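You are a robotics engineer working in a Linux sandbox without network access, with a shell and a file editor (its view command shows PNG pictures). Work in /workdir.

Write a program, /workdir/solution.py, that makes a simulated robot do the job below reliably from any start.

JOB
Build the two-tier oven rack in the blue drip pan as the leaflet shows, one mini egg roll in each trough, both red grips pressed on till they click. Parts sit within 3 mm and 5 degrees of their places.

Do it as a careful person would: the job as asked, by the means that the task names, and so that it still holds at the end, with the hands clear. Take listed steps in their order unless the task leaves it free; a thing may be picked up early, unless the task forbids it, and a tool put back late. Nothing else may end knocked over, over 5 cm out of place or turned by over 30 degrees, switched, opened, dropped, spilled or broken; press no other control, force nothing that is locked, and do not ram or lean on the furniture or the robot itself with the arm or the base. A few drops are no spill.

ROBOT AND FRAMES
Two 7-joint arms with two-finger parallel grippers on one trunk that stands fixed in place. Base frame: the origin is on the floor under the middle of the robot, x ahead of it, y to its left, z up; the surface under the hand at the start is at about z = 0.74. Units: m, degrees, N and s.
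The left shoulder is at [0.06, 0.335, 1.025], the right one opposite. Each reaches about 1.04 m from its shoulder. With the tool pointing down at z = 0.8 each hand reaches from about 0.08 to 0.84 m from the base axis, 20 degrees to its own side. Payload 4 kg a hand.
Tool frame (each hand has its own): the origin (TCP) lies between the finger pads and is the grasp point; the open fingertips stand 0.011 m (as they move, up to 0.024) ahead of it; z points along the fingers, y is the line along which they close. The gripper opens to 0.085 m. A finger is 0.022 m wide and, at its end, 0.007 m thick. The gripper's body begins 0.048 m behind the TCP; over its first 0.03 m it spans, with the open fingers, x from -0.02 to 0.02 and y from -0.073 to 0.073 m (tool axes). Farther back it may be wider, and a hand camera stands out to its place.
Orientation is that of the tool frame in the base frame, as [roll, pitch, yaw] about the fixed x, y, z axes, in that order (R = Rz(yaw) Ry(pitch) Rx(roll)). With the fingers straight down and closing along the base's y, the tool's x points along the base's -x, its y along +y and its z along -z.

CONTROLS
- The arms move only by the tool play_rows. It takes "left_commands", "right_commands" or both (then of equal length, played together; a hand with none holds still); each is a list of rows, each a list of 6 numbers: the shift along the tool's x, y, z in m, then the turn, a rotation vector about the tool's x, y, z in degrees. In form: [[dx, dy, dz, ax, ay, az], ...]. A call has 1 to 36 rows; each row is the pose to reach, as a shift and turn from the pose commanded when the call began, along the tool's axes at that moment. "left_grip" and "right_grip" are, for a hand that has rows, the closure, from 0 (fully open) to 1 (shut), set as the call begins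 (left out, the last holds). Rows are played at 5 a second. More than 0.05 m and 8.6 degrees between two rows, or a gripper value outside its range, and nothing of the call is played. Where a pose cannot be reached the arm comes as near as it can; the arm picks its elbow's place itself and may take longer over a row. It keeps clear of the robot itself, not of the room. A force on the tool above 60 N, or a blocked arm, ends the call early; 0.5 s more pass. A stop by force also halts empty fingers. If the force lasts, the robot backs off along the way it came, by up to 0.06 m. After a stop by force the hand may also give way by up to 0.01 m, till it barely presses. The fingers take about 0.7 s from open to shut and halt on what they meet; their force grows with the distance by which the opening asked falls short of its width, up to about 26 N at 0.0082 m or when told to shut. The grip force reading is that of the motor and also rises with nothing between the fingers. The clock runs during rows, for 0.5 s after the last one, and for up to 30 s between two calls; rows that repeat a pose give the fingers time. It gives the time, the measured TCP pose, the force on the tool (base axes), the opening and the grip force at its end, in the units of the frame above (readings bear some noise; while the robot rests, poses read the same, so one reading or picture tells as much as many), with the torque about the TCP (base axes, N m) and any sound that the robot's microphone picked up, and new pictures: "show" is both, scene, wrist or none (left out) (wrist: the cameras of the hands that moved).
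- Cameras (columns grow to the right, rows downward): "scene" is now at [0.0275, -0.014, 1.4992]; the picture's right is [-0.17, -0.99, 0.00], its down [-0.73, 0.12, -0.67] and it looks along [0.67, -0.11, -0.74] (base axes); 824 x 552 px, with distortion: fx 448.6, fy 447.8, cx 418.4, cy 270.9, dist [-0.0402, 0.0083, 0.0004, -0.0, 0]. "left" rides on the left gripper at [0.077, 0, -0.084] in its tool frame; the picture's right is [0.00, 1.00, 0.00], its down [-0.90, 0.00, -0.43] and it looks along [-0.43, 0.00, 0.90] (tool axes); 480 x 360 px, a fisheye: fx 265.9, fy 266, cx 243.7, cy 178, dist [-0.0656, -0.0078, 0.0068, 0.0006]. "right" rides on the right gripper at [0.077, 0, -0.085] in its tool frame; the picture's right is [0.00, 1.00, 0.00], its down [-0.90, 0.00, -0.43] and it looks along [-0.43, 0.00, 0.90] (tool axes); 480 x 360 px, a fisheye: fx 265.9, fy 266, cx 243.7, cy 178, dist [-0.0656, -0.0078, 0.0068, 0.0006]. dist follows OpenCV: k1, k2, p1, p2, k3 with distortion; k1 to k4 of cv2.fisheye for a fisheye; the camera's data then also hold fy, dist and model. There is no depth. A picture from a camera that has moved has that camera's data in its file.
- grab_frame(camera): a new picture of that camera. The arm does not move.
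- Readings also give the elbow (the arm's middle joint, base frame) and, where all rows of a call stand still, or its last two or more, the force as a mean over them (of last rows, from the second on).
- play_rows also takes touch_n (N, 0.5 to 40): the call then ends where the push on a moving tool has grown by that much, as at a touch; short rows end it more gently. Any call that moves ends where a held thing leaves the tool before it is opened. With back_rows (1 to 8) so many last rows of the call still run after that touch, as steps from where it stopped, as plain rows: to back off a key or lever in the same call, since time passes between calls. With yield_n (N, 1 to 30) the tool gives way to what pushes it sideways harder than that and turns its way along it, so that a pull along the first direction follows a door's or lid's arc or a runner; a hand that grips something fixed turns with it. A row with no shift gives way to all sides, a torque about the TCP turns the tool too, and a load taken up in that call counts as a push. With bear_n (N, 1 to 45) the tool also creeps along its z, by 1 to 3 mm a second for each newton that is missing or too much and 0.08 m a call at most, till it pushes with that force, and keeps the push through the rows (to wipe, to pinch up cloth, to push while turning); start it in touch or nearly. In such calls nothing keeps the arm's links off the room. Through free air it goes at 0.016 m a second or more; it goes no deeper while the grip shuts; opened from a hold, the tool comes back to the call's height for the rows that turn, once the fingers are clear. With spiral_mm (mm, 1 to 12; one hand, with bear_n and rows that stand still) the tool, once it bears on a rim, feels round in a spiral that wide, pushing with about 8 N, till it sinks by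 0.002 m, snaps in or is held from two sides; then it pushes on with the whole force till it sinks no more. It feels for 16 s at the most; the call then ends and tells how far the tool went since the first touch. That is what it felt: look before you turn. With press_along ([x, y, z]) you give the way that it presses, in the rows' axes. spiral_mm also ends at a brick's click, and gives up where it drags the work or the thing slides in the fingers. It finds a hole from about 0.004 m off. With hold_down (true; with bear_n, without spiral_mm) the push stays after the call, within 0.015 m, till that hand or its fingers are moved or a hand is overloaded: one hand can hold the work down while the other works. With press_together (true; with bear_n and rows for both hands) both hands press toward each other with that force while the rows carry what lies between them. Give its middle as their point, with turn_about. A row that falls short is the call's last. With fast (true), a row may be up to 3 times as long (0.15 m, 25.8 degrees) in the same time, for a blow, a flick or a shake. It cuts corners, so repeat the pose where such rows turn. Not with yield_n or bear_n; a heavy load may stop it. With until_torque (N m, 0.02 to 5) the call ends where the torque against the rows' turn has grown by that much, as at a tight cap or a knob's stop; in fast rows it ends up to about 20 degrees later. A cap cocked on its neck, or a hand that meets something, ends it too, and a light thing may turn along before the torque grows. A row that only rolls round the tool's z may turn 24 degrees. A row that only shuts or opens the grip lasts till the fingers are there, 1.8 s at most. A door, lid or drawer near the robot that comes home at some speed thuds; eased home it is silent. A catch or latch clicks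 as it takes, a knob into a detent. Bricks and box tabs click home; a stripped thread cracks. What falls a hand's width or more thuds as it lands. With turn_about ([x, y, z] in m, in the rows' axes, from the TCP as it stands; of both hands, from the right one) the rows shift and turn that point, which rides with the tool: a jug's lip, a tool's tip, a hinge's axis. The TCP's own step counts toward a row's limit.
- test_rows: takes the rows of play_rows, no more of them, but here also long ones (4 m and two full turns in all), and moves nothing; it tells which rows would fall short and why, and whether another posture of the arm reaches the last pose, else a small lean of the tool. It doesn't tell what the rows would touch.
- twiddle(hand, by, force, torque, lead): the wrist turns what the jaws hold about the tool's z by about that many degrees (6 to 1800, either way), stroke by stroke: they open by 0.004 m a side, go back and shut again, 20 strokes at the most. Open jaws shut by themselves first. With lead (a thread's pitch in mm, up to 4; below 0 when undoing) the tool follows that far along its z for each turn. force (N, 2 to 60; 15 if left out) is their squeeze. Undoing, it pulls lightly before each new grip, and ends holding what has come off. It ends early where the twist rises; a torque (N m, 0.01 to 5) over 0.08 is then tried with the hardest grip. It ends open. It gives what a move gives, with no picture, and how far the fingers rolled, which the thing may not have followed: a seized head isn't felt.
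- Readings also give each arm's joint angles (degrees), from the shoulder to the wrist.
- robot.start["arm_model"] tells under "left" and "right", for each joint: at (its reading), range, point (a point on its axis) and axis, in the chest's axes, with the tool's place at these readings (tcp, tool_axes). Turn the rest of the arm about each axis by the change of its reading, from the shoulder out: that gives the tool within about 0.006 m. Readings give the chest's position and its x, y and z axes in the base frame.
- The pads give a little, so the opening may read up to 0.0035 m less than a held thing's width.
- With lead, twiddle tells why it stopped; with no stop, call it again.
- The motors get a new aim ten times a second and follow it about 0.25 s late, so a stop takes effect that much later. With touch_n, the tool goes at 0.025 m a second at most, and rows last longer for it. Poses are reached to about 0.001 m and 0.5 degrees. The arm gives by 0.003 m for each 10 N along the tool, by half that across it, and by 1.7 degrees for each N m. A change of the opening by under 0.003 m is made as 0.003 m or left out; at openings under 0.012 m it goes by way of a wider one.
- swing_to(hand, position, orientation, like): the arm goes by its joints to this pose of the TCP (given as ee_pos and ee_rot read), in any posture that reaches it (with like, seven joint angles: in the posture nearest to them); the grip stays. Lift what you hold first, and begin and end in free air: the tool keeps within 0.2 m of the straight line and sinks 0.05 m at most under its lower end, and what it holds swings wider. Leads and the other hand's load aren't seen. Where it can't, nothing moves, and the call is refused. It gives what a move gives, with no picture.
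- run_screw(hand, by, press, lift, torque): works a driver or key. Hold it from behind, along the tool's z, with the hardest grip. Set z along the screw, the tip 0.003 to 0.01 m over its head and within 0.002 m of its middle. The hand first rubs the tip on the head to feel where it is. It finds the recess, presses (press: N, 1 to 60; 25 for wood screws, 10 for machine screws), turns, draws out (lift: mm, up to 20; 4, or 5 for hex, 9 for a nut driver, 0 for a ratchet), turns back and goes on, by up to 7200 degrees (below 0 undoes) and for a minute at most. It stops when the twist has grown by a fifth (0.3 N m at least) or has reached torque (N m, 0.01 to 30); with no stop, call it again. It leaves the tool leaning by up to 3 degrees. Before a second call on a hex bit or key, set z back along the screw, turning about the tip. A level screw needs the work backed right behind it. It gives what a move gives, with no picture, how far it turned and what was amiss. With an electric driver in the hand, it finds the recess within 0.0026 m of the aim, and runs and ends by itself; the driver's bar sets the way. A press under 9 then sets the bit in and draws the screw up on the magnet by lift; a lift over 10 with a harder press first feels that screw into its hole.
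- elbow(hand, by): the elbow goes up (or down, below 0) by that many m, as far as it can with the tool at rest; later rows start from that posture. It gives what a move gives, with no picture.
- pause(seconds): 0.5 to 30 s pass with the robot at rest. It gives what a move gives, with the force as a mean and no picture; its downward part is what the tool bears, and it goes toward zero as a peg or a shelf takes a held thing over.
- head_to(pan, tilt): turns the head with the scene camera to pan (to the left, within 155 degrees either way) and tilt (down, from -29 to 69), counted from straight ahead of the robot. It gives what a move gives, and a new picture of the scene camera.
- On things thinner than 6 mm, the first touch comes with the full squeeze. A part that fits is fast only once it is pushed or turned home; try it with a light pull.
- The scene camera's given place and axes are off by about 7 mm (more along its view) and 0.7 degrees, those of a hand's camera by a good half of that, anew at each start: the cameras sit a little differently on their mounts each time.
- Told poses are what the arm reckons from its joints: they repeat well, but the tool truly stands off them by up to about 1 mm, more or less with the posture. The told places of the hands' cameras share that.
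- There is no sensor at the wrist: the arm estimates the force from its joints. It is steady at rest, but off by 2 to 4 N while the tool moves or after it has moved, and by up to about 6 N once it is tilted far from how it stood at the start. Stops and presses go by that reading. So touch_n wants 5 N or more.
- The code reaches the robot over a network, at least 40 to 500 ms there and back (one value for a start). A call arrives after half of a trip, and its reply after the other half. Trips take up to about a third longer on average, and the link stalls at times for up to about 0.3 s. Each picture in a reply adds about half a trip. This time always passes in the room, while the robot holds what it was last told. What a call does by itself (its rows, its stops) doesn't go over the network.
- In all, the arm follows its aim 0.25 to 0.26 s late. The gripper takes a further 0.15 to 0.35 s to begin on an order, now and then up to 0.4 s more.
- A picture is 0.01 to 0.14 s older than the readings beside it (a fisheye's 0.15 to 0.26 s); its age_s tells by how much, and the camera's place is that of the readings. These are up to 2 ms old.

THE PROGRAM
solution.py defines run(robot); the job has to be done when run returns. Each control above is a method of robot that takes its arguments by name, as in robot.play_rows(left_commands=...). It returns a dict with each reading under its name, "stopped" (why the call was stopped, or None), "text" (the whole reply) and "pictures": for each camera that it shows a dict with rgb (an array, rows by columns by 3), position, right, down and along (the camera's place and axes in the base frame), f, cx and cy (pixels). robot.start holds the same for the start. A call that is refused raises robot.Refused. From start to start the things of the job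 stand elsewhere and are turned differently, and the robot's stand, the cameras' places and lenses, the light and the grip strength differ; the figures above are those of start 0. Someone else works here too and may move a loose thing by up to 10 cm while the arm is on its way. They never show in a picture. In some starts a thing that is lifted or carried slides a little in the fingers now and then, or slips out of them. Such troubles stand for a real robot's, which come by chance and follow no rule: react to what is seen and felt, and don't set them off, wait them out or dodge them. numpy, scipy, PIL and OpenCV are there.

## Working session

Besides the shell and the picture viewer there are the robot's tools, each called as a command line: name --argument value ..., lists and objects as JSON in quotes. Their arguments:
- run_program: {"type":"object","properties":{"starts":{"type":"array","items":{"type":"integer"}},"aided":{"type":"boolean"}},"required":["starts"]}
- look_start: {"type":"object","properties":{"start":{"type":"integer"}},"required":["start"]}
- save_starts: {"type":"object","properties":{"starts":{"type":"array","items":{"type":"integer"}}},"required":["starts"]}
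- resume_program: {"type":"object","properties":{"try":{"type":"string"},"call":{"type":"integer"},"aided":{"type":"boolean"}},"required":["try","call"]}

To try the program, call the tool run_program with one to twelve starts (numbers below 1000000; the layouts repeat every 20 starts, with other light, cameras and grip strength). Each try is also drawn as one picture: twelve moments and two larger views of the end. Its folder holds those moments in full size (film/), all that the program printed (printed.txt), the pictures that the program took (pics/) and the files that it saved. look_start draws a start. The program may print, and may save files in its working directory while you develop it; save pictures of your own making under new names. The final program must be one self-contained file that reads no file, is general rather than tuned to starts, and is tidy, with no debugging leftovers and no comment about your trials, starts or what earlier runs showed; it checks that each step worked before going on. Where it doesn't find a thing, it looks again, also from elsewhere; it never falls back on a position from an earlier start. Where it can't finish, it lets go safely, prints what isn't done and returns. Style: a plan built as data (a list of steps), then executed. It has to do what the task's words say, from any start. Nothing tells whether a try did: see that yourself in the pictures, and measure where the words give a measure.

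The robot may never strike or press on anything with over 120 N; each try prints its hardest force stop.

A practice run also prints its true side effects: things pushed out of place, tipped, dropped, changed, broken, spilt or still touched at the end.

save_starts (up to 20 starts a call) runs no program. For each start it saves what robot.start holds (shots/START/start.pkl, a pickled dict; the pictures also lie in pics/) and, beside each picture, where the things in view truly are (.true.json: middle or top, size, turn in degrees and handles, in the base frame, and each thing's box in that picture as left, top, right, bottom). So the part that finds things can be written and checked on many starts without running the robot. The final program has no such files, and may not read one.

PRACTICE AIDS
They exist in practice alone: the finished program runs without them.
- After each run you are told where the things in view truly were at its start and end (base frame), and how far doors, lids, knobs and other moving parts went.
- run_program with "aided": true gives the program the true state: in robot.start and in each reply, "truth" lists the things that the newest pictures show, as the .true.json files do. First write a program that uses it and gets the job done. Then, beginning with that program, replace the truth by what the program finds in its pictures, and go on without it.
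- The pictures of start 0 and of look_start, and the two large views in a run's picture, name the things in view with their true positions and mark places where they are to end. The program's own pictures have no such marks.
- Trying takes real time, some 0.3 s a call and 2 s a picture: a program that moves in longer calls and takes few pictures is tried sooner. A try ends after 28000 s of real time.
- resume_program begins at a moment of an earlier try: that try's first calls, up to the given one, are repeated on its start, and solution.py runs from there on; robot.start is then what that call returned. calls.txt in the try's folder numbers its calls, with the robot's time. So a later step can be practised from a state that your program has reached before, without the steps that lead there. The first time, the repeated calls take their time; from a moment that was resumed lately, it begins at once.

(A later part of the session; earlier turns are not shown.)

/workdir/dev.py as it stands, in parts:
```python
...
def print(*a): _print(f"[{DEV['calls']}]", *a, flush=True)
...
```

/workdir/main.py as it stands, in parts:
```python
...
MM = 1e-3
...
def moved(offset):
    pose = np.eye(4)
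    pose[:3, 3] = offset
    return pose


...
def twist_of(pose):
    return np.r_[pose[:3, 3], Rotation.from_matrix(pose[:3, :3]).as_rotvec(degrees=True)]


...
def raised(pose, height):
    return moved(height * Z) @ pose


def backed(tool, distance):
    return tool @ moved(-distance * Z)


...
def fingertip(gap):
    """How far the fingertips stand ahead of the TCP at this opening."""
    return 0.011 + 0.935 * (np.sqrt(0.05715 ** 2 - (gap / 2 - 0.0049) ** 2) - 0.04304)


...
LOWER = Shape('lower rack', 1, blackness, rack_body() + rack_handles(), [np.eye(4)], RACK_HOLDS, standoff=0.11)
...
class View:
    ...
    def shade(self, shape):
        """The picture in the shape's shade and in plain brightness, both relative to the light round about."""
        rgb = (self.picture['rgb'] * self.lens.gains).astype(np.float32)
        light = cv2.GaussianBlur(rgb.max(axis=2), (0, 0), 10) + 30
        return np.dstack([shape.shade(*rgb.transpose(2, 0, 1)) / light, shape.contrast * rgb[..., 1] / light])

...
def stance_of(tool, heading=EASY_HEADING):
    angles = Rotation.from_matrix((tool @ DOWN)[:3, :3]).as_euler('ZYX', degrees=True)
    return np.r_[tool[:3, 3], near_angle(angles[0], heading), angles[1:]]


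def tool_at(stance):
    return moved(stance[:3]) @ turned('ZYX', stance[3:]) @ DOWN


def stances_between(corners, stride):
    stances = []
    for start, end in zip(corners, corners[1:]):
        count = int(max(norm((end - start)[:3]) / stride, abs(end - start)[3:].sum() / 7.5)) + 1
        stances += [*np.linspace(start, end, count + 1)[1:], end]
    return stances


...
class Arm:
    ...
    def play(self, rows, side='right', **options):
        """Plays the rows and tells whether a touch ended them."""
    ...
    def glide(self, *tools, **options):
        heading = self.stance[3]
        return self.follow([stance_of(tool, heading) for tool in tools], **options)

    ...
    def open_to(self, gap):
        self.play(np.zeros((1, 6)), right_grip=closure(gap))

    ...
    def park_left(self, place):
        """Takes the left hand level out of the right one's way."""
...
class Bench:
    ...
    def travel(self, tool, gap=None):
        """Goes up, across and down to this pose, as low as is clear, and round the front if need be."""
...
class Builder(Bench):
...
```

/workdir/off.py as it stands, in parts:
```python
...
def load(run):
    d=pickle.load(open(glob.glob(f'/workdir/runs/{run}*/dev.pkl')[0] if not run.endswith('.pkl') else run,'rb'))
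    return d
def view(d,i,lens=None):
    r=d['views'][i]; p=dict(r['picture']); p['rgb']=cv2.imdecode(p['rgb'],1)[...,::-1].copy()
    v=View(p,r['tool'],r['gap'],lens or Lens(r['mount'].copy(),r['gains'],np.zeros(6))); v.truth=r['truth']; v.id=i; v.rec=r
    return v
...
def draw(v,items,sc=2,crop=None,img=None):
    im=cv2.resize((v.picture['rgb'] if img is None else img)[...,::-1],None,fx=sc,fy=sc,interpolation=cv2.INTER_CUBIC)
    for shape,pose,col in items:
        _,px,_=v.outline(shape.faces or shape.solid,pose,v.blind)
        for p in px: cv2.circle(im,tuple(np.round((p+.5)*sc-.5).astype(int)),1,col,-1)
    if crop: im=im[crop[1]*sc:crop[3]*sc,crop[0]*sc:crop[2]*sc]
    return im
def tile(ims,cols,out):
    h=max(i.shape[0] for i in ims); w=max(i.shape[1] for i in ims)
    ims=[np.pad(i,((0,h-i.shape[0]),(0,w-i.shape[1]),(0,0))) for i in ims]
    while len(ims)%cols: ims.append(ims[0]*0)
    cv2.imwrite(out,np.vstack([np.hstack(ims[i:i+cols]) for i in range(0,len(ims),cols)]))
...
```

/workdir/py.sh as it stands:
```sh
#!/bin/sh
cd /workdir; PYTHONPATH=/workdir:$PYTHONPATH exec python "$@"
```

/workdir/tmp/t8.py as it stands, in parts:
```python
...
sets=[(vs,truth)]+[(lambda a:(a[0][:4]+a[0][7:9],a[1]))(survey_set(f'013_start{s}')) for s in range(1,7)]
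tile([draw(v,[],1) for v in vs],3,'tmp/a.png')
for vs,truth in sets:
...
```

run_program --starts '[1,0,3]' --aided true

```text
start 1: the program ran to its end; ended at 154 s after 90 calls; force stops 0; side effects: mini roll1 broken; picture: runs/017_start1/film.png
truly, at the start (base frame, m): blue drip pan middle [0.633, -0.178, 0.749], turned -99.0 degrees; black lower rack middle [0.463, -0.472, 0.763], turned -85.0 degrees; silver upper rack middle [0.702, -0.498, 0.762], turned -1.0 degrees; rack leg middle [0.482, -0.081, 0.783], turned -86.0 degrees; rack leg middle [0.485, -0.121, 0.783], turned -86.0 degrees; rack leg middle [0.487, -0.161, 0.783], turned -86.0 degrees; rack leg middle [0.49, -0.201, 0.783], turned -86.0 degrees; mini egg roll middle [0.446, 0.166, 0.757], turned -1.0 degrees; mini egg roll middle [0.445, 0.114, 0.757], turned -1.0 degrees; mini egg roll middle [0.445, 0.062, 0.757], turned -1.0 degrees; mini egg roll middle [0.444, 0.01, 0.757], turned -1.0 degrees; mini egg roll middle [0.566, 0.164, 0.757], turned -1.0 degrees; mini egg roll middle [0.565, 0.112, 0.757], turned -1.0 degrees; mini egg roll middle [0.565, 0.06, 0.757], turned -1.0 degrees; mini egg roll middle [0.564, 0.008, 0.757], turned -1.0 degrees; red grip middle [0.409, -0.196, 0.748], turned 124.0 degrees
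truly, at the end (base frame, m): blue drip pan middle [0.633, -0.178, 0.749], turned -99.0 degrees; black lower rack middle [0.463, -0.472, 0.763], turned -85.0 degrees; silver upper rack middle [0.702, -0.498, 0.762], turned -1.0 degrees; rack leg middle [0.488, -0.086, 0.783], turned -90.0 degrees; rack leg middle [0.489, -0.126, 0.783], turned -88.0 degrees; rack leg middle [0.491, -0.166, 0.783], turned -88.0 degrees; rack leg middle [0.492, -0.206, 0.783], turned -88.0 degrees; mini egg roll middle [0.446, 0.165, 0.757], turned -1.0 degrees; mini egg roll middle [0.445, 0.114, 0.757], turned -1.0 degrees; mini egg roll middle [0.441, 0.061, 0.757], turned -3.0 degrees; mini egg roll middle [0.444, 0.01, 0.757], turned -1.0 degrees; mini egg roll middle [0.566, 0.164, 0.757], turned -1.0 degrees; mini egg roll middle [0.565, 0.111, 0.757], turned -1.0 degrees; mini egg roll middle [0.564, 0.059, 0.757], turned -1.0 degrees; mini egg roll middle [0.563, 0.007, 0.757], turned -1.0 degrees; red grip middle [0.409, -0.196, 0.748], turned 124.0 degrees
0 25 shut 24.7/1.0 w 24.7/1.2 w 24.7/0.6 w 24.7/0.7 lift 24.7/0.5 carry 24.7/0.7 w 24.7/0.5 down 24.7/1.0
1 24.5 shut 18.5/13.8 stopped in row 2 (right hand): the held  24.4/0.1
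2 24 shut 26.0/7.2 w 26.0/7.7 w 26.0/6.9 w 26.0/6.7 lift 24.7/2.7 stopped in row 3 (right hand): the held  23.9/2.2
3 23.5 shut 22.9/3.5 w 22.9/3.0 w 22.9/3.2 w 22.9/3.8 lift 22.9/2.9 carry 22.9/3.1 w 22.9/3.0 down 22.9/3.1
4 23 shut 23.1/3.0 w 23.1/3.0 w 23.1/3.0 w 23.1/2.2 lift 23.1/2.7 carry 23.1/2.7 w 23.1/2.2 down 23.1/2.3
5 22.5 shut 23.1/2.7 w 23.1/2.8 w 23.1/3.4 w 23.1/2.9 lift 23.1/3.1 carry 23.1/2.4 w 23.1/2.5 down 23.1/2.8
6 22 shut 22.9/3.7 w 22.9/3.3 w 22.9/3.1 w 22.9/3.4 lift 22.9/3.0 carry 22.9/3.8 w 22.9/3.2 down 22.9/3.1
7 21 shut 22.1/5.1 w 22.1/4.8 w 22.1/4.6 w 22.1/4.8 lift 22.1/4.7 carry 22.1/4.3 w 22.1/4.7 down 22.1/4.4

start 0: the program ran to its end; ended at 179 s after 92 calls; force stops 0; side effects: none; picture: runs/017_start0/film.png
truly, at the start (base frame, m): blue drip pan middle [0.626, -0.146, 0.749], turned -76.0 degrees; black lower rack middle [0.457, -0.426, 0.763], turned -94.0 degrees; silver upper rack middle [0.653, -0.443, 0.762], turned -95.0 degrees; rack leg middle [0.479, -0.093, 0.783], turned -99.0 degrees; rack leg middle [0.473, -0.132, 0.783], turned -99.0 degrees; rack leg middle [0.466, -0.172, 0.783], turned -99.0 degrees; rack leg middle [0.459, -0.211, 0.783], turned -99.0 degrees; mini egg roll middle [0.518, 0.224, 0.757], turned 7.0 degrees; mini egg roll middle [0.524, 0.172, 0.757], turned 7.0 degrees; mini egg roll middle [0.53, 0.121, 0.757], turned 7.0 degrees; mini egg roll middle [0.536, 0.069, 0.757], turned 7.0 degrees; mini egg roll middle [0.637, 0.238, 0.757], turned 7.0 degrees; mini egg roll middle [0.643, 0.186, 0.757], turned 7.0 degrees; mini egg roll middle [0.649, 0.134, 0.757], turned 7.0 degrees; mini egg roll middle [0.655, 0.083, 0.757], turned 7.0 degrees; red grip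 middle [0.39, -0.178, 0.748], turned 45.0 degrees
truly, at the end (base frame, m): blue drip pan middle [0.626, -0.146, 0.749], turned -76.0 degrees; black lower rack middle [0.457, -0.426, 0.763], turned -94.0 degrees; silver upper rack middle [0.653, -0.443, 0.762], turned -95.0 degrees; rack leg middle [0.479, -0.093, 0.783], turned -99.0 degrees; rack leg middle [0.473, -0.132, 0.783], turned -99.0 degrees; rack leg middle [0.466, -0.172, 0.783], turned -99.0 degrees; rack leg middle [0.459, -0.211, 0.783], turned -99.0 degrees; mini egg roll middle [0.518, 0.225, 0.757], turned 7.0 degrees; mini egg roll middle [0.525, 0.173, 0.757], turned 7.0 degrees; mini egg roll middle [0.53, 0.122, 0.757], turned 7.0 degrees; mini egg roll middle [0.536, 0.07, 0.757], turned 7.0 degrees; mini egg roll middle [0.636, 0.239, 0.757], turned 7.0 degrees; mini egg roll middle [0.644, 0.188, 0.757], turned 7.0 degrees; mini egg roll middle [0.649, 0.136, 0.757], turned 7.0 degrees; mini egg roll middle [0.655, 0.084, 0.757], turned 7.0 degrees; red grip middle [0.39, -0.178, 0.748], turned 45.0 degrees
0 25 shut 25.2/0.9 w 25.2/1.1 w 25.2/0.8 w 25.2/0.7 lift 25.2/0.7 carry 25.2/0.2 w 25.2/0.5 down 25.2/0.5
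1 24.5 shut 24.8/1.3 w 24.8/1.7 w 24.8/1.1 w 24.8/1.3 lift 24.8/1.0 carry 24.8/1.7 w 24.8/1.6 down 24.8/0.9
2 24 stopped in row 1 (right hand): the held  24.4/0.0
3 23.5 shut 24.0/1.4 w 24.0/1.5 w 24.0/1.8 w 24.0/1.4 lift 24.0/1.4 carry 24.0/1.8 w 24.0/1.3 down 24.0/1.7
4 23 shut 24.0/1.5 w 24.0/1.9 w 24.0/2.6 w 24.0/2.3 lift 24.0/1.7 carry 24.0/1.8 w 24.0/1.9 down 24.0/2.1
5 22.5 shut 23.6/2.0 w 23.6/2.2 w 23.6/2.1 w 23.6/2.0 lift 23.6/1.8 carry 23.6/2.1 w 23.6/2.2 down 23.6/1.8
6 22 shut 22.8/3.1 w 22.8/3.1 w 22.8/3.3 w 22.8/3.4 lift 22.8/3.5 carry 22.8/3.1 w 22.8/3.0 down 22.8/3.7
7 21 shut 22.4/3.9 w 22.4/4.3 w 22.4/3.1 w 22.4/3.4 lift 22.4/4.1 carry 22.4/3.7 w 22.4/3.9 down 22.4/3.6

start 3: the program ran to its end; ended at 170 s after 98 calls; force stops 0; side effects: none; picture: runs/017_start3/film.png
truly, at the start (base frame, m): blue drip pan middle [0.54, -0.193, 0.749], turned -94.0 degrees; black lower rack middle [0.354, -0.491, 0.763], turned 115.0 degrees; silver upper rack middle [0.545, -0.485, 0.762], turned -90.0 degrees; rack leg middle [0.374, -0.063, 0.783], turned -93.0 degrees; rack leg middle [0.372, -0.103, 0.783], turned -93.0 degrees; rack leg middle [0.37, -0.143, 0.783], turned -93.0 degrees; rack leg middle [0.367, -0.183, 0.783], turned -93.0 degrees; mini egg roll middle [0.383, 0.187, 0.757], turned -4.0 degrees; mini egg roll middle [0.379, 0.135, 0.757], turned -4.0 degrees; mini egg roll middle [0.376, 0.084, 0.757], turned -4.0 degrees; mini egg roll middle [0.372, 0.032, 0.757], turned -4.0 degrees; mini egg roll middle [0.503, 0.179, 0.757], turned -4.0 degrees; mini egg roll middle [0.499, 0.127, 0.757], turned -4.0 degrees; mini egg roll middle [0.495, 0.075, 0.757], turned -4.0 degrees; mini egg roll middle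 [0.492, 0.023, 0.757], turned -4.0 degrees; red grip middle [0.36, -0.269, 0.748], turned 63.0 degrees
truly, at the end (base frame, m): blue drip pan middle [0.54, -0.193, 0.749], turned -94.0 degrees; black lower rack middle [0.354, -0.491, 0.763], turned 115.0 degrees; silver upper rack middle [0.545, -0.485, 0.762], turned -90.0 degrees; rack leg middle [0.373, -0.104, 0.783], turned -94.0 degrees; rack leg middle [0.37, -0.142, 0.783], turned -94.0 degrees; rack leg middle [0.368, -0.182, 0.783], turned -94.0 degrees; rack leg middle [0.365, -0.222, 0.783], turned -94.0 degrees; mini egg roll middle [0.383, 0.187, 0.757], turned -4.0 degrees; mini egg roll middle [0.379, 0.134, 0.757], turned -4.0 degrees; mini egg roll middle [0.376, 0.084, 0.757], turned -4.0 degrees; mini egg roll middle [0.372, 0.032, 0.757], turned -4.0 degrees; mini egg roll middle [0.503, 0.179, 0.757], turned -4.0 degrees; mini egg roll middle [0.5, 0.127, 0.757], turned -4.0 degrees; mini egg roll middle [0.495, 0.075, 0.757], turned -4.0 degrees; mini egg roll middle [0.492, 0.023, 0.757], turned -4.0 degrees; red grip middle [0.36, -0.269, 0.748], turned 63.0 degrees
0 25 shut 23.6/2.1 w 23.6/1.8 w 23.6/2.3 w 23.6/2.6 lift 23.6/2.1 carry 23.6/1.8 w 23.6/2.2 down 23.6/1.7
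1 24.5 shut 24.8/0.8 w 24.8/0.7 w 24.8/1.6 w 24.8/1.3 lift 24.8/1.5 carry 24.8/1.3 w 24.8/0.4 down 24.8/1.1
2 24 shut 24.4/1.7 w 24.4/1.2 w 24.4/1.2 w 24.4/1.2 lift 24.4/1.6 carry 24.4/1.8 w 24.4/1.6 down 24.4/0.8
3 23.5 shut 24.0/2.0 w 24.0/2.3 w 24.0/1.8 w 24.0/2.0 lift 24.0/2.0 carry 24.0/1.9 w 24.0/2.3 down 24.0/2.0
4 23 shut 23.6/2.2 w 23.6/2.0 w 23.6/2.3 w 23.6/2.6 lift 23.6/2.7 carry 23.6/2.1 w 23.6/2.4 down 23.6/2.4
5 22.5 shut 23.2/3.5 w 23.2/3.4 w 23.2/3.2 w 23.2/3.1 lift 23.2/2.9 carry 23.2/2.7 w 23.2/2.5 down 23.2/2.6
6 22 shut 22.8/3.1 w 22.8/3.0 w 22.8/2.7 w 22.8/3.1 lift 22.8/2.9 carry 22.8/3.1 w 22.8/3.2 down 22.8/3.7
7 21 shut 22.4/4.6 w 22.4/4.3 w 22.4/4.8 w 22.4/4.8 lift 22.4/4.6 carry 22.4/4.5 w 22.4/4.5 down 22.4/4.4
```

```bash
cd /workdir; cat > exp_roll.py <<'EOF'

SEQ = [(22,), (25.5,), (25.5, 22.5), (27, 24), (25,), (28.5, 25.5, 22.5), (26.5, 23.5), (25.2, 22.2)]
def run(robot):
    b = Builder(robot); arm = b.arm; arm.park_left(np.array([0.35, 0.5]))
    rolls = [t for t in robot.start['truth'] if t['name'] == 'mini egg roll']
    for k, (t, seq) in enumerate(zip(rolls, SEQ)):
        lean = 25 if t['centre'][0] > .6 else 10
        tool = backed(tool_at([*t['centre'], t['yaw'] - 180, lean, 0]), fingertip(.026) - .007)
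        out = []
        b.travel(backed(tool, .04), .036); arm.glide(tool, stride=.01)
        for rep in range(14):
            s = []
            try:
                for ask in seq:
                    c = arm.reading['clock']; arm.open_to(ask * MM)
                    if ask < 26: s.append('%.1f/%.1f' % (arm.gap * 1e3, arm.squeeze))
            except Trouble as e: s.append('LEFT %.1f/%.1f' % (arm.gap * 1e3, arm.squeeze))
            out.append('>'.join(s)); bad = arm.squeeze > 9 or 'LEFT' in s[-1]
            arm.open_to(.036)
            if bad: break
        arm.glide(backed(tool, .05))
        print(k, seq, *out)
EOF
cat main.py exp_roll.py > solution.py; python -c "import solution"
```

```text
(no output)
```

run_program --starts '[1,3]' --aided true

```text
start 1: the program ran to its end; ended at 355 s after 274 calls; force stops 0; side effects: mini roll0 broken; mini roll5 broken; mini roll7 broken; picture: runs/018_start1/film.png
truly, at the start (base frame, m): blue drip pan middle [0.633, -0.178, 0.749], turned -99.0 degrees; black lower rack middle [0.463, -0.472, 0.763], turned -85.0 degrees; silver upper rack middle [0.702, -0.498, 0.762], turned -1.0 degrees; rack leg middle [0.482, -0.081, 0.783], turned -86.0 degrees; rack leg middle [0.485, -0.121, 0.783], turned -86.0 degrees; rack leg middle [0.487, -0.161, 0.783], turned -86.0 degrees; rack leg middle [0.49, -0.201, 0.783], turned -86.0 degrees; mini egg roll middle [0.446, 0.166, 0.757], turned -1.0 degrees; mini egg roll middle [0.445, 0.114, 0.757], turned -1.0 degrees; mini egg roll middle [0.445, 0.062, 0.757], turned -1.0 degrees; mini egg roll middle [0.444, 0.01, 0.757], turned -1.0 degrees; mini egg roll middle [0.566, 0.164, 0.757], turned -1.0 degrees; mini egg roll middle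 [0.565, 0.112, 0.757], turned -1.0 degrees; mini egg roll middle [0.565, 0.06, 0.757], turned -1.0 degrees; mini egg roll middle [0.564, 0.008, 0.757], turned -1.0 degrees; red grip middle [0.409, -0.196, 0.748], turned 124.0 degrees
truly, at the end (base frame, m): blue drip pan middle [0.633, -0.178, 0.749], turned -99.0 degrees; black lower rack middle [0.463, -0.472, 0.763], turned -85.0 degrees; silver upper rack middle [0.702, -0.498, 0.762], turned -1.0 degrees; rack leg middle [0.482, -0.081, 0.783], turned -86.0 degrees; rack leg middle [0.485, -0.121, 0.783], turned -86.0 degrees; rack leg middle [0.487, -0.161, 0.783], turned -86.0 degrees; rack leg middle [0.49, -0.201, 0.783], turned -86.0 degrees; mini egg roll middle [0.446, 0.166, 0.757], turned -1.0 degrees; mini egg roll middle [0.445, 0.114, 0.757], turned -1.0 degrees; mini egg roll middle [0.444, 0.062, 0.757], turned -1.0 degrees; mini egg roll middle [0.443, 0.01, 0.757], turned -2.0 degrees; mini egg roll middle [0.565, 0.163, 0.757], turned -1.0 degrees; mini egg roll middle [0.565, 0.111, 0.757], turned -1.0 degrees; mini egg roll middle [0.564, 0.06, 0.757], turned -1.0 degrees; mini egg roll middle [0.565, 0.008, 0.757], turned -1.0 degrees; red grip middle [0.409, -0.196, 0.748], turned 124.0 degrees
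0 (22,) 22.9/4.4 22.1/4.7 22.9/2.9 22.9/3.0 22.4/3.7 LEFT 22.4/0.1
1 (25.5,) 25.5/0.4 25.5/0.6 25.5/0.1 26.0/0.9 26.0/0.7 25.2/1.1 25.5/1.3 25.5/0.9 26.0/0.4 26.0/0.6 25.2/0.3 25.5/1.1 25.5/0.5 26.0/0.5
2 (25.5, 22.5) 26.0/0.4>22.9/2.6 26.0/0.1>22.9/3.0 26.0/0.3>22.9/3.2 26.0/1.3>22.9/3.3 26.0/1.0>22.9/3.6 26.0/0.7>22.9/3.0 26.0/0.5>22.9/3.1 26.0/0.9>22.9/3.3 26.0/0.4>22.9/3.7 26.0/0.0>22.9/3.4 26.0/1.3>22.9/3.1 26.0/0.7>22.9/2.9 26.0/0.7>22.9/3.2 26.0/0.7>22.9/3.4
3 (27, 24) 23.9/0.7 24.4/1.4 23.1/2.7 24.4/1.5 23.1/2.6 24.4/1.5 22.1/0.4 23.9/1.5 24.4/1.4 22.1/4.7 24.4/0.8 22.1/4.7 24.4/1.3 22.4/6.7
4 (25,) 25.2/0.6 25.2/0.9 23.7/2.2 23.7/2.0 24.7/0.7 25.2/0.8 25.2/1.0 23.7/2.1 24.7/0.7 25.2/0.6 25.2/1.1 23.7/2.5 24.7/1.4 25.2/1.2
5 (28.5, 25.5, 22.5) 25.2/0.7>23.1/3.1 25.2/0.6>23.1/2.5 26.5/1.3>23.1/3.1 26.0/0.4>23.1/2.8 26.0/0.6>22.9/3.3 26.0/0.4>19.2/21.0
6 (26.5, 23.5) 23.7/0.1 23.9/1.4 22.1/5.4 23.9/1.4 23.7/2.5 23.9/1.4 23.9/2.3 21.6/6.0 23.9/1.7 22.9/2.9 23.9/1.5 23.7/2.0 23.9/1.7 22.9/2.9
7 (25.2, 22.2) 25.5/0.8>22.9/2.8 25.5/0.2>22.9/3.2 25.5/0.6>22.9/3.1 25.5/0.7>22.9/3.1 25.5/0.4>22.9/3.6 25.5/0.3>22.9/3.2 25.5/1.1>22.9/3.5 25.5/0.8>22.9/3.9 25.5/0.3>22.9/3.4 25.5/0.3>LEFT 26.0/0.1

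start 3: the program ran to its end; ended at 290 s after 229 calls; force stops 0; side effects: mini roll0 broken; mini roll6 broken; picture: runs/018_start3/film.png
truly, at the start (base frame, m): blue drip pan middle [0.54, -0.193, 0.749], turned -94.0 degrees; black lower rack middle [0.354, -0.491, 0.763], turned 115.0 degrees; silver upper rack middle [0.545, -0.485, 0.762], turned -90.0 degrees; rack leg middle [0.374, -0.063, 0.783], turned -93.0 degrees; rack leg middle [0.372, -0.103, 0.783], turned -93.0 degrees; rack leg middle [0.37, -0.143, 0.783], turned -93.0 degrees; rack leg middle [0.367, -0.183, 0.783], turned -93.0 degrees; mini egg roll middle [0.383, 0.187, 0.757], turned -4.0 degrees; mini egg roll middle [0.379, 0.135, 0.757], turned -4.0 degrees; mini egg roll middle [0.376, 0.084, 0.757], turned -4.0 degrees; mini egg roll middle [0.372, 0.032, 0.757], turned -4.0 degrees; mini egg roll middle [0.503, 0.179, 0.757], turned -4.0 degrees; mini egg roll middle [0.499, 0.127, 0.757], turned -4.0 degrees; mini egg roll middle [0.495, 0.075, 0.757], turned -4.0 degrees; mini egg roll middle [0.492, 0.023, 0.757], turned -4.0 degrees; red grip middle [0.36, -0.269, 0.748], turned 63.0 degrees
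truly, at the end (base frame, m): blue drip pan middle [0.54, -0.193, 0.749], turned -94.0 degrees; black lower rack middle [0.354, -0.491, 0.763], turned 115.0 degrees; silver upper rack middle [0.545, -0.485, 0.762], turned -90.0 degrees; rack leg middle [0.374, -0.063, 0.783], turned -93.0 degrees; rack leg middle [0.372, -0.103, 0.783], turned -93.0 degrees; rack leg middle [0.37, -0.143, 0.783], turned -93.0 degrees; rack leg middle [0.367, -0.183, 0.783], turned -93.0 degrees; mini egg roll middle [0.383, 0.188, 0.757], turned -4.0 degrees; mini egg roll middle [0.379, 0.135, 0.757], turned -4.0 degrees; mini egg roll middle [0.376, 0.084, 0.757], turned -4.0 degrees; mini egg roll middle [0.373, 0.032, 0.757], turned -4.0 degrees; mini egg roll middle [0.503, 0.179, 0.757], turned -4.0 degrees; mini egg roll middle [0.499, 0.128, 0.757], turned -4.0 degrees; mini egg roll middle [0.495, 0.075, 0.757], turned -4.0 degrees; mini egg roll middle [0.492, 0.023, 0.757], turned -4.0 degrees; red grip middle [0.36, -0.269, 0.748], turned 63.0 degrees
0 (22,) 21.6/15.1
1 (25.5,) 25.6/0.9 26.0/0.2 26.0/0.4 26.0/0.4 25.2/0.5 25.6/0.4 25.6/1.0 26.0/0.4 26.0/0.3 25.2/0.4 25.6/1.1 25.6/0.6 26.0/0.0 26.0/1.1
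2 (25.5, 22.5) 25.2/0.7>23.2/3.2 26.0/0.7>22.4/4.4 25.2/0.3>22.4/4.0 25.6/0.7>22.8/3.4 25.6/1.0>22.8/3.6 25.6/0.3>22.8/3.2 25.6/0.6>22.8/2.9 25.6/0.5>22.8/3.1 26.0/0.8>22.8/3.1 26.0/0.4>22.8/4.0 26.0/1.0>22.8/2.7 26.0/1.0>22.8/3.1 26.0/0.3>22.8/2.8 26.0/0.5>22.8/3.2
3 (27, 24) 24.4/1.3 24.4/1.6 23.6/2.0 24.0/1.6 24.4/0.7 23.2/1.9 24.4/1.4 23.2/2.5 24.4/1.1 23.2/2.6 24.4/1.5 23.2/3.4 24.4/1.8 22.0/4.9
4 (25,) 25.2/0.6 25.2/0.8 23.6/2.5 24.8/1.0 25.2/0.8 21.2/17.2
5 (28.5, 25.5, 22.5) 25.2/0.8>23.2/2.1 26.4/0.9>22.4/3.9 25.6/1.4>22.8/3.6 25.6/1.2>22.8/3.6 25.6/0.5>22.8/3.4 26.0/0.1>22.8/3.3 26.0/0.4>22.8/3.0 26.0/1.1>22.8/4.0 26.0/0.7>23.2/3.0 26.0/0.9>22.4/3.8 25.6/0.9>22.8/3.5 25.6/0.7>22.8/3.8 25.6/0.7>22.8/2.8 25.6/0.7>22.8/3.4
6 (26.5, 23.5) 24.0/1.8 22.8/3.4 24.0/1.6 18.4/18.3
7 (25.2, 22.2) 25.6/0.5>22.8/3.4 25.6/0.8>22.8/4.0 25.6/0.8>LEFT 24.0/11.2
```

```bash
cd /workdir; cat > exp_roll.py <<'EOF'

SEQ = [25.8, 25.6, 25.5, 25.4, 25.3, 25.2, 25.1, 25.0]
def run(robot):
    b = Builder(robot); arm = b.arm; arm.park_left(np.array([0.35, 0.5]))
    rolls = [t for t in robot.start['truth'] if t['name'] == 'mini egg roll']
    for k, (t, ask) in enumerate(zip(rolls, SEQ)):
        lean = 25 if t['centre'][0] > .6 else 10
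        tool = backed(tool_at([*t['centre'], t['yaw'] - 180, lean, 0]), fingertip(.026) - .007)
        out = []
        b.travel(backed(tool, .04), .036); arm.glide(tool, stride=.01)
        for rep in range(5):
            s = ''
            try:
                arm.open_to(ask * MM); s += '%.1f/%.1f' % (arm.gap * 1e3, arm.squeeze)
                up = raised(tool, .03)
                arm.glide(up, stride=.012)
                arm.glide(raised(up, .04), up, moved([.04, 0, 0]) @ up, up, moved([0, .04, 0]) @ up, up, stride=.045, show='wrist')
                c = min((np.array(x['centre']) for x in arm.reading['truth'] if x['name'] == t['name']), key=lambda c: norm(c[:2] - t['centre'][:2]))
                s += ' %s' % np.round((c - t['centre'] - (arm.tool[:3, 3] - tool[:3, 3])) * 1e3).astype(int)
                arm.glide(raised(tool, .0005), stride=.012)
            except Trouble as e: s += ' LEFT'
            out.append(s)
            arm.open_to(.036)
            if 'LEFT' in s: break
            arm.glide(tool)
        arm.glide(backed(tool, .05))
        print(k, ask, *out, sep=' | ')
EOF
cat main.py exp_roll.py > solution.py; python -c "import solution"
```

```text
(no output)
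```

run_program --starts '[1,0]' --aided true

```text
start 1: the program ran to its end; ended at 384 s after 238 calls; force stops 0; side effects: mini roll7 broken; picture: runs/019_start1/film.png
truly, at the start (base frame, m): blue drip pan middle [0.633, -0.178, 0.749], turned -99.0 degrees; black lower rack middle [0.463, -0.472, 0.763], turned -85.0 degrees; silver upper rack middle [0.702, -0.498, 0.762], turned -1.0 degrees; rack leg middle [0.482, -0.081, 0.783], turned -86.0 degrees; rack leg middle [0.485, -0.121, 0.783], turned -86.0 degrees; rack leg middle [0.487, -0.161, 0.783], turned -86.0 degrees; rack leg middle [0.49, -0.201, 0.783], turned -86.0 degrees; mini egg roll middle [0.446, 0.166, 0.757], turned -1.0 degrees; mini egg roll middle [0.445, 0.114, 0.757], turned -1.0 degrees; mini egg roll middle [0.445, 0.062, 0.757], turned -1.0 degrees; mini egg roll middle [0.444, 0.01, 0.757], turned -1.0 degrees; mini egg roll middle [0.566, 0.164, 0.757], turned -1.0 degrees; mini egg roll middle [0.565, 0.112, 0.757], turned -1.0 degrees; mini egg roll middle [0.565, 0.06, 0.757], turned -1.0 degrees; mini egg roll middle [0.564, 0.008, 0.757], turned -1.0 degrees; red grip middle [0.409, -0.196, 0.748], turned 124.0 degrees
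truly, at the end (base frame, m): blue drip pan middle [0.633, -0.178, 0.749], turned -99.0 degrees; black lower rack middle [0.463, -0.472, 0.763], turned -85.0 degrees; silver upper rack middle [0.702, -0.498, 0.762], turned -1.0 degrees; rack leg middle [0.482, -0.081, 0.783], turned -86.0 degrees; rack leg middle [0.485, -0.121, 0.783], turned -86.0 degrees; rack leg middle [0.487, -0.161, 0.783], turned -86.0 degrees; rack leg middle [0.49, -0.201, 0.783], turned -86.0 degrees; mini egg roll middle [0.445, 0.167, 0.757], turned -3.0 degrees; mini egg roll middle [0.445, 0.125, 0.757], turned -3.0 degrees; mini egg roll middle [0.441, 0.061, 0.757], turned -1.0 degrees; mini egg roll middle [0.445, 0.01, 0.757], turned -1.0 degrees; mini egg roll middle [0.567, 0.165, 0.757], turned -3.0 degrees; mini egg roll middle [0.566, 0.111, 0.757], turned -1.0 degrees; mini egg roll middle [0.562, 0.059, 0.757], turned -1.0 degrees; mini egg roll middle [0.564, 0.008, 0.757], turned -1.0 degrees; red grip middle [0.409, -0.196, 0.748], turned 124.0 degrees
0 | 25.8 | 26.0/1.9 [ 0  0 -3] | 26.0/0.6 [-1 -1 -3] | 26.0/0.3 [-1  0 -3] | 26.0/0.9 [ 0 -1 -2] | 26.5/0.2 [-1  0 -2]
1 | 25.6 | 25.5/0.3 [ 0  0 -2] | 26.0/1.3 [ 0  0 -2] | 26.0/0.5 [ 0 -1 -3] | 26.0/0.1 [ 0  0 -2] | 25.2/0.6 [-1 -1 -3]
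2 | 25.5 | 25.5/0.4 [-1  0 -2] | 25.5/0.9 [-1  0 -3] | 26.0/0.6 [-2 -1 -4] | 26.0/0.9 [-2  0 -3] | 25.5/0.1 [-3  0 -3]
3 | 25.4 | 25.5/0.3 [ 0  0 -1] | 26.0/0.4 [ 1 -1 -1] | 26.0/0.5 [ 1  0 -2] | 25.2/0.6 [ 1  0 -2] | 25.5/0.6 [ 1 -1  0]
4 | 25.3 | 25.5/0.6 [ 1 -1 -2] | 25.5/1.2 [-1  0 -3] | 26.0/0.9 [ 0 -1 -3] | 25.2/1.0 [ 0 -1  0] | 25.2/1.0 [ 0 -1 -2]
5 | 25.2 | 25.5/0.2 [ 0 -1 -2] | 26.0/1.1 [-1 -1 -3] | 25.2/0.7 [ 0 -1 -3] | 25.5/0.7 [ 0  0 -2] | 25.5/1.0 [ 0  0 -2]
6 | 25.1 | 23.7/2.3 [-1 -1  0] | 23.9/1.4 [-1  0  1] | 26.0/0.7 [-2  0 -3] | 25.2/0.5 [-2 -1  1] | 25.2/0.7 [-2 -1  1]
7 | 25.0 |  LEFT

start 0: the program ran to its end; ended at 385 s after 209 calls; force stops 0; side effects: none; picture: runs/019_start0/film.png
truly, at the start (base frame, m): blue drip pan middle [0.626, -0.146, 0.749], turned -76.0 degrees; black lower rack middle [0.457, -0.426, 0.763], turned -94.0 degrees; silver upper rack middle [0.653, -0.443, 0.762], turned -95.0 degrees; rack leg middle [0.479, -0.093, 0.783], turned -99.0 degrees; rack leg middle [0.473, -0.132, 0.783], turned -99.0 degrees; rack leg middle [0.466, -0.172, 0.783], turned -99.0 degrees; rack leg middle [0.459, -0.211, 0.783], turned -99.0 degrees; mini egg roll middle [0.518, 0.224, 0.757], turned 7.0 degrees; mini egg roll middle [0.524, 0.172, 0.757], turned 7.0 degrees; mini egg roll middle [0.53, 0.121, 0.757], turned 7.0 degrees; mini egg roll middle [0.536, 0.069, 0.757], turned 7.0 degrees; mini egg roll middle [0.637, 0.238, 0.757], turned 7.0 degrees; mini egg roll middle [0.643, 0.186, 0.757], turned 7.0 degrees; mini egg roll middle [0.649, 0.134, 0.757], turned 7.0 degrees; mini egg roll middle [0.655, 0.083, 0.757], turned 7.0 degrees; red grip middle [0.39, -0.178, 0.748], turned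 45.0 degrees
truly, at the end (base frame, m): blue drip pan middle [0.626, -0.146, 0.749], turned -76.0 degrees; black lower rack middle [0.457, -0.426, 0.763], turned -94.0 degrees; silver upper rack middle [0.653, -0.443, 0.762], turned -95.0 degrees; rack leg middle [0.479, -0.093, 0.783], turned -99.0 degrees; rack leg middle [0.473, -0.132, 0.783], turned -99.0 degrees; rack leg middle [0.466, -0.172, 0.783], turned -99.0 degrees; rack leg middle [0.459, -0.211, 0.783], turned -99.0 degrees; mini egg roll middle [0.514, 0.225, 0.757], turned 7.0 degrees; mini egg roll middle [0.563, 0.201, 0.757], turned 64.0 degrees; mini egg roll middle [0.526, 0.122, 0.757], turned 7.0 degrees; mini egg roll middle [0.533, 0.07, 0.757], turned 7.0 degrees; mini egg roll middle [0.636, 0.239, 0.757], turned 7.0 degrees; mini egg roll middle [0.643, 0.187, 0.757], turned 7.0 degrees; mini egg roll middle [0.651, 0.135, 0.757], turned 7.0 degrees; mini egg roll middle [0.655, 0.085, 0.757], turned 7.0 degrees; red grip middle [0.39, -0.178, 0.748], turned 45.0 degrees
0 | 25.8 | 26.0/0.6 [-1  1 -2] | 26.4/0.6 [ 1  1 -2] | 26.4/0.0 [-1  1 -2] | 25.6/0.2 [-3  1 -2] | 26.0/0.8 [-4  1 -2]
1 | 25.6 | 26.0/0.0 [ 42  30 -31] | 26.0/0.0 [ 42  29 -30] | 26.0/0.2 [ 42  30 -30] | 26.0/0.1 [ 42  29 -30] | 26.0/0.0 [ 42  29 -31]
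2 | 25.5 | 26.0/0.2 [ 0  1 -2] | 25.6/0.5 [-1  1 -2] | 25.6/0.8 [-2  1 -3] | 26.0/0.2 [-2  1 -4] | 25.6/1.4 [-4  1 -2]
3 | 25.4 | 26.0/1.4 [-1  1 -2] | 26.0/0.6 [-1  1 -2] | 25.6/1.2 [-1  0 -3] | 25.6/0.7 [-2  1  1] | 26.0/1.0 [-3  1 -3]
4 | 25.3 | 26.0/0.7 [ 2  1 -1] | 25.6/1.1 [ 1  1 -1] | 26.0/1.0 [-1  1 -4] | 24.0/1.8 [-1  1  0] | 25.2/0.4 [-1  1  0]
5 | 25.2 | 22.0/13.7 LEFT
6 | 25.1 | 24.0/1.6 [0 1 0] | 25.6/1.3 [0 1 0] | 24.8/4.5 [  0   1 -31] | 28.0/0.2 LEFT
7 | 25.0 | 25.2/1.1 [0 1 0] |  LEFT
```

```bash
cd /workdir; cat > exp_roll.py <<'EOF'

def run(robot):
    np.set_printoptions(suppress=True, precision=1, linewidth=200)
    b = Builder(robot); arm = b.arm; arm.park_left(np.array([0.35, 0.5]))
    cmd = arm.tool; rng = np.random.default_rng(1)
    def go(tools, tag, **o):
        nonlocal cmd
        st = stances_between([stance_of(cmd)] + [stance_of(t) for t in tools], o.pop('stride', .04))
        arm.play([twist_of(inv(cmd) @ tool_at(s)) for s in st], **o); cmd = tools[-1]
        e = np.r_[(arm.tool[:3, 3] - cmd[:3, 3]) * 1e3, Rotation.from_matrix(arm.tool[:3, :3] @ cmd[:3, :3].T).as_rotvec(degrees=True)]
        return '%s %s' % (tag, e)
    for k in range(7):
        T = tool_at([.55 + .08 * rng.normal() * .5, -.15 + .1 * rng.normal(), .9, -150 + 30 * rng.normal(), 10, 0])
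        print(go([raised(T, .05), T], 'far'), go([T], 'same'), go([moved([.001, .001, -.02]) @ T], 'down'), go([raised(T, -.04)], 'touch', touch_n=9, stride=.002), go([moved([.001, 0, -.04]) @ T], 'x+1'), arm.reading['right_elbow'])
EOF
cat main.py exp_roll.py > solution.py; python -c "import solution"; cat > tmp/t9.py <<'EOF'
from off import *
d=load('016'); E=np.array([r['right_elbow'] for n,o,k,r in d['log']]); i=E[:,2].argmin(); print(E[i],d['log'][i][0],E.max(0)); print(np.round(E[::12,2],2))
ims=[]
for c in d['cases']:
    if c['shape']=='lower rack' and c['views'][0] in (104,152,167,182,197,204,212,219):
        v=view(d,c['views'][0]); im=draw(v,[(LOWER,c['out'][0],(0,255,255))],1); 
        ims+=[(255*(draw(v,[],1)/255.)**.6).astype(np.uint8),draw(v,[],1,None,np.repeat((v.shade(LOWER)[...,0]*200+220).clip(0,255).astype(np.uint8)[...,None],3,2))]
tile(ims,4,'tmp/a.png')
EOF
./py.sh tmp/t9.py
```

```text
[0.24 0.01 1.19] 131 [0.42 0.02 1.44]
[1.4  1.4  1.43 1.44 1.27 1.21 1.24 1.27 1.3  1.22 1.39 1.2  1.36 1.24 1.23 1.28 1.36 1.3  1.32 1.28 1.35 1.39 1.21 1.34 1.33 1.36 1.31 1.3  1.32 1.37 1.31]
```

run_program --starts '[1,2]' --aided true

```text
start 1: the program ran to its end; ended at 57 s after 36 calls; force stops 0; side effects: none; picture: runs/020_start1/film.png
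truly, at the start (base frame, m): blue drip pan middle [0.633, -0.178, 0.749], turned -99.0 degrees; black lower rack middle [0.463, -0.472, 0.763], turned -85.0 degrees; silver upper rack middle [0.702, -0.498, 0.762], turned -1.0 degrees; rack leg middle [0.482, -0.081, 0.783], turned -86.0 degrees; rack leg middle [0.485, -0.121, 0.783], turned -86.0 degrees; rack leg middle [0.487, -0.161, 0.783], turned -86.0 degrees; rack leg middle [0.49, -0.201, 0.783], turned -86.0 degrees; mini egg roll middle [0.446, 0.166, 0.757], turned -1.0 degrees; mini egg roll middle [0.445, 0.114, 0.757], turned -1.0 degrees; mini egg roll middle [0.445, 0.062, 0.757], turned -1.0 degrees; mini egg roll middle [0.444, 0.01, 0.757], turned -1.0 degrees; mini egg roll middle [0.566, 0.164, 0.757], turned -1.0 degrees; mini egg roll middle [0.565, 0.112, 0.757], turned -1.0 degrees; mini egg roll middle [0.565, 0.06, 0.757], turned -1.0 degrees; mini egg roll middle [0.564, 0.008, 0.757], turned -1.0 degrees; red grip middle [0.409, -0.196, 0.748], turned 124.0 degrees
truly, at the end (base frame, m): blue drip pan middle [0.633, -0.178, 0.749], turned -99.0 degrees; black lower rack middle [0.463, -0.472, 0.763], turned -85.0 degrees; silver upper rack middle [0.702, -0.498, 0.762], turned -1.0 degrees; rack leg middle [0.482, -0.081, 0.783], turned -86.0 degrees; rack leg middle [0.485, -0.121, 0.783], turned -86.0 degrees; rack leg middle [0.487, -0.161, 0.783], turned -86.0 degrees; rack leg middle [0.49, -0.201, 0.783], turned -86.0 degrees; mini egg roll middle [0.446, 0.166, 0.757], turned -1.0 degrees; mini egg roll middle [0.445, 0.114, 0.757], turned -1.0 degrees; mini egg roll middle [0.445, 0.062, 0.757], turned -1.0 degrees; mini egg roll middle [0.444, 0.01, 0.757], turned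 -1.0 degrees; mini egg roll middle [0.566, 0.164, 0.757], turned -1.0 degrees; mini egg roll middle [0.565, 0.112, 0.757], turned -1.0 degrees; mini egg roll middle [0.565, 0.06, 0.757], turned -1.0 degrees; mini egg roll middle [0.564, 0.008, 0.757], turned -1.0 degrees; red grip middle [0.409, -0.196, 0.748], turned 124.0 degrees
far [ -48.  -209.3   70.2   -7.4    0.7   90.7] same [ -48.1 -209.6   70.5   -7.2    0.6   90.8] down [ -48.7 -210.9   70.9   -7.2    0.6   90.8] touch [ -44.9 -212.1   71.3   -7.3    0.6   90.8] x+1 [ -45.9 -212.1   71.5   -7.3    0.6   90.8] [0.3508, -0.0531, 1.1489]
far [  11.  -283.3   75.4   -7.2    0.5   90.7] same [  10.9 -283.3   75.6   -7.2    0.5   90.7] down [   9.7 -285.2   75.7   -7.2    0.5   90.7] touch [  13.2 -286.5   75.8   -7.2    0.5   90.7] x+1 [  12.7 -285.6   76.    -7.2    0.5   90.7] [0.361, -0.0939, 1.201]
far [   4.4 -220.3  114.7   -7.4    0.3   91.4] same [   4.4 -220.5  114.5   -7.4    0.1   91.4] down [   3.7 -221.7  115.3   -7.3    0.1   91.4] touch [   7.5 -224.6  114.8   -7.2    0.2   91.4] x+1 [   6.4 -223.3  114.9   -7.4    0.2   91.4] [0.361, -0.0922, 1.1971]
far [ -15.4 -158.7   96.    -7.6    0.3   87.3] same [ -15.4 -158.7   96.    -7.5    0.2   87.3] down [ -16.  -160.    96.    -7.5    0.2   87.3] touch [ -12.2 -161.8   96.6   -7.5    0.2   87.3] x+1 [ -13.5 -160.5   96.7   -7.5    0.2   87.3] [0.3689, -0.0881, 1.1762]
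far [  29.  -146.7   65.    -7.9    1.8  115.2] same [  29.2 -146.4   65.2   -7.9    1.6  115.3] down [  28.9 -148.2   65.4   -7.9    1.6  115.3] touch [  32.2 -149.7   65.8   -7.9    1.6  115.3] x+1 [  30.8 -148.2   65.9   -7.9    1.6  115.3] [0.382, -0.0882, 1.1479]
far [ -65.3 -127.1   58.4   -8.     1.8  115.2] same [ -65.3 -127.1   58.5   -8.     1.8  115.2] down [ -65.7 -129.5   58.4   -8.     1.8  115.2] touch [ -62.  -130.7   58.7   -8.     1.8  115.2] x+1 [ -63.4 -129.1   58.6   -8.     1.8  115.2] [0.3239, -0.047, 1.1899]
far [  40.3 -134.    65.4   -8.     1.5  115.2] same [  40.3 -134.1   65.8   -8.     1.5  115.2] down [  39.5 -136.4   65.9   -8.     1.5  115.2] touch [  42.9 -137.6   66.4   -8.     1.5  115.2] x+1 [  41.8 -136.8   65.9   -8.     1.5  115.2] [0.3639, -0.0919, 1.192]

start 2: the program ran to its end; ended at 70 s after 36 calls; force stops 0; side effects: none; picture: runs/020_start2/film.png
truly, at the start (base frame, m): blue drip pan middle [0.465, -0.221, 0.749], turned -90.0 degrees; black lower rack middle [0.295, -0.505, 0.763], turned -88.0 degrees; silver upper rack middle [0.483, -0.518, 0.762], turned 74.0 degrees; rack leg middle [0.335, -0.176, 0.783], turned -128.0 degrees; rack leg middle [0.311, -0.208, 0.783], turned -128.0 degrees; rack leg middle [0.286, -0.24, 0.783], turned -128.0 degrees; rack leg middle [0.262, -0.271, 0.783], turned -128.0 degrees; mini egg roll middle [0.344, 0.155, 0.757], turned 17.0 degrees; mini egg roll middle [0.359, 0.106, 0.757], turned 17.0 degrees; mini egg roll middle [0.374, 0.056, 0.757], turned 17.0 degrees; mini egg roll middle [0.389, 0.006, 0.757], turned 17.0 degrees; mini egg roll middle [0.459, 0.19, 0.757], turned 17.0 degrees; mini egg roll middle [0.474, 0.14, 0.757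], turned 17.0 degrees; mini egg roll middle [0.489, 0.09, 0.757], turned 17.0 degrees; mini egg roll middle [0.504, 0.041, 0.757], turned 17.0 degrees; red grip middle [0.22, 0.092, 0.748], turned -91.0 degrees
truly, at the end (base frame, m): blue drip pan middle [0.465, -0.221, 0.749], turned -90.0 degrees; black lower rack middle [0.295, -0.505, 0.763], turned -88.0 degrees; silver upper rack middle [0.483, -0.518, 0.762], turned 74.0 degrees; rack leg middle [0.335, -0.176, 0.783], turned -128.0 degrees; rack leg middle [0.311, -0.208, 0.783], turned -128.0 degrees; rack leg middle [0.286, -0.24, 0.783], turned -128.0 degrees; rack leg middle [0.262, -0.271, 0.783], turned -128.0 degrees; mini egg roll middle [0.344, 0.155, 0.757], turned 17.0 degrees; mini egg roll middle [0.359, 0.106, 0.757], turned 17.0 degrees; mini egg roll middle [0.374, 0.056, 0.757], turned 17.0 degrees; mini egg roll middle [0.389, 0.006, 0.757], turned 17.0 degrees; mini egg roll middle [0.459, 0.19, 0.757], turned 17.0 degrees; mini egg roll middle [0.474, 0.14, 0.757], turned 17.0 degrees; mini egg roll middle [0.489, 0.09, 0.757], turned 17.0 degrees; mini egg roll middle [0.504, 0.041, 0.757], turned 17.0 degrees; red grip middle [0.22, 0.092, 0.748], turned -91.0 degrees
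far [-0.1  0.2  0.5 -0.  -0.1  0.1] same [-0.   0.1  0.7 -0.  -0.1  0.1] down [-0.4  0.4  0.3 -0.  -0.1  0.1] touch [-0.4 -0.1  0.3 -0.  -0.1  0.1] x+1 [-0.1  0.2  0.2 -0.  -0.1  0.1] [0.3191, -0.2569, 1.348]
far [-0.4  0.6 -0.1  0.1  0.2 -0.2] same [-0.3  0.4  0.2  0.1  0.1 -0.2] down [-0.7 -0.   0.1  0.1  0.2 -0.2] touch [-0.5 -0.1  0.   0.1  0.2 -0.2] x+1 [-0.4 -0.5  0.3  0.1  0.2 -0.2] [0.286, -0.257, 1.3719]
far [-0.  -0.1 -0.1  0.1 -0.2  0.3] same [-0.  -0.1  0.2  0.1 -0.2  0.3] down [-0.5 -0.1 -0.3  0.1 -0.2  0.3] touch [-0.2  0.3  0.3  0.1 -0.2  0.3] x+1 [-0.4 -0.6  0.2  0.1 -0.2  0.3] [0.297, -0.2729, 1.3682]
far [-0.1 -0.3 -0.1  0.1  0.1  0.2] same [ 0.  -0.2  0.3  0.1  0.1  0.2] down [-0.4 -0.1  0.2  0.1  0.1  0.2] touch [-0.2 -0.1 -0.2  0.1  0.1  0.2] x+1 [0.  0.2 0.8 0.1 0.1 0.2] [0.314, -0.3122, 1.3599]
far [-0.5 -0.3  0.   0.1  0.   0.2] same [-0.5 -0.3  0.4  0.1 -0.1  0.2] down [-0.5 -0.   0.   0.1  0.   0.2] touch [ 0.1 -0.1  0.3  0.1  0.   0.2] x+1 [-0.8 -0.1  0.5  0.1  0.   0.2] [0.2699, -0.283, 1.386]
far [-0.7 -0.4  0.1 -0.   0.1 -0.1] same [-0.6 -0.2  0.6 -0.   0.1 -0.1] down [-0.6  0.1  0.4  0.1  0.1 -0.1] touch [-0.6 -0.3  0.2  0.1  0.1 -0.1] x+1 [-0.3  0.3  0.4  0.1  0.1 -0.1] [0.307, -0.278, 1.361]
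far [-0.6 -0.1  0.6 -0.1 -0.3  0. ] same [-0.5 -0.2  0.6 -0.1 -0.3  0. ] down [-0.5  0.4  0.1 -0.1 -0.2  0. ] touch [-0.9 -0.5  0.1 -0.1 -0.2  0. ] x+1 [-0.2  0.   0.3 -0.1 -0.3  0. ] [0.274, -0.3069, 1.386]
```

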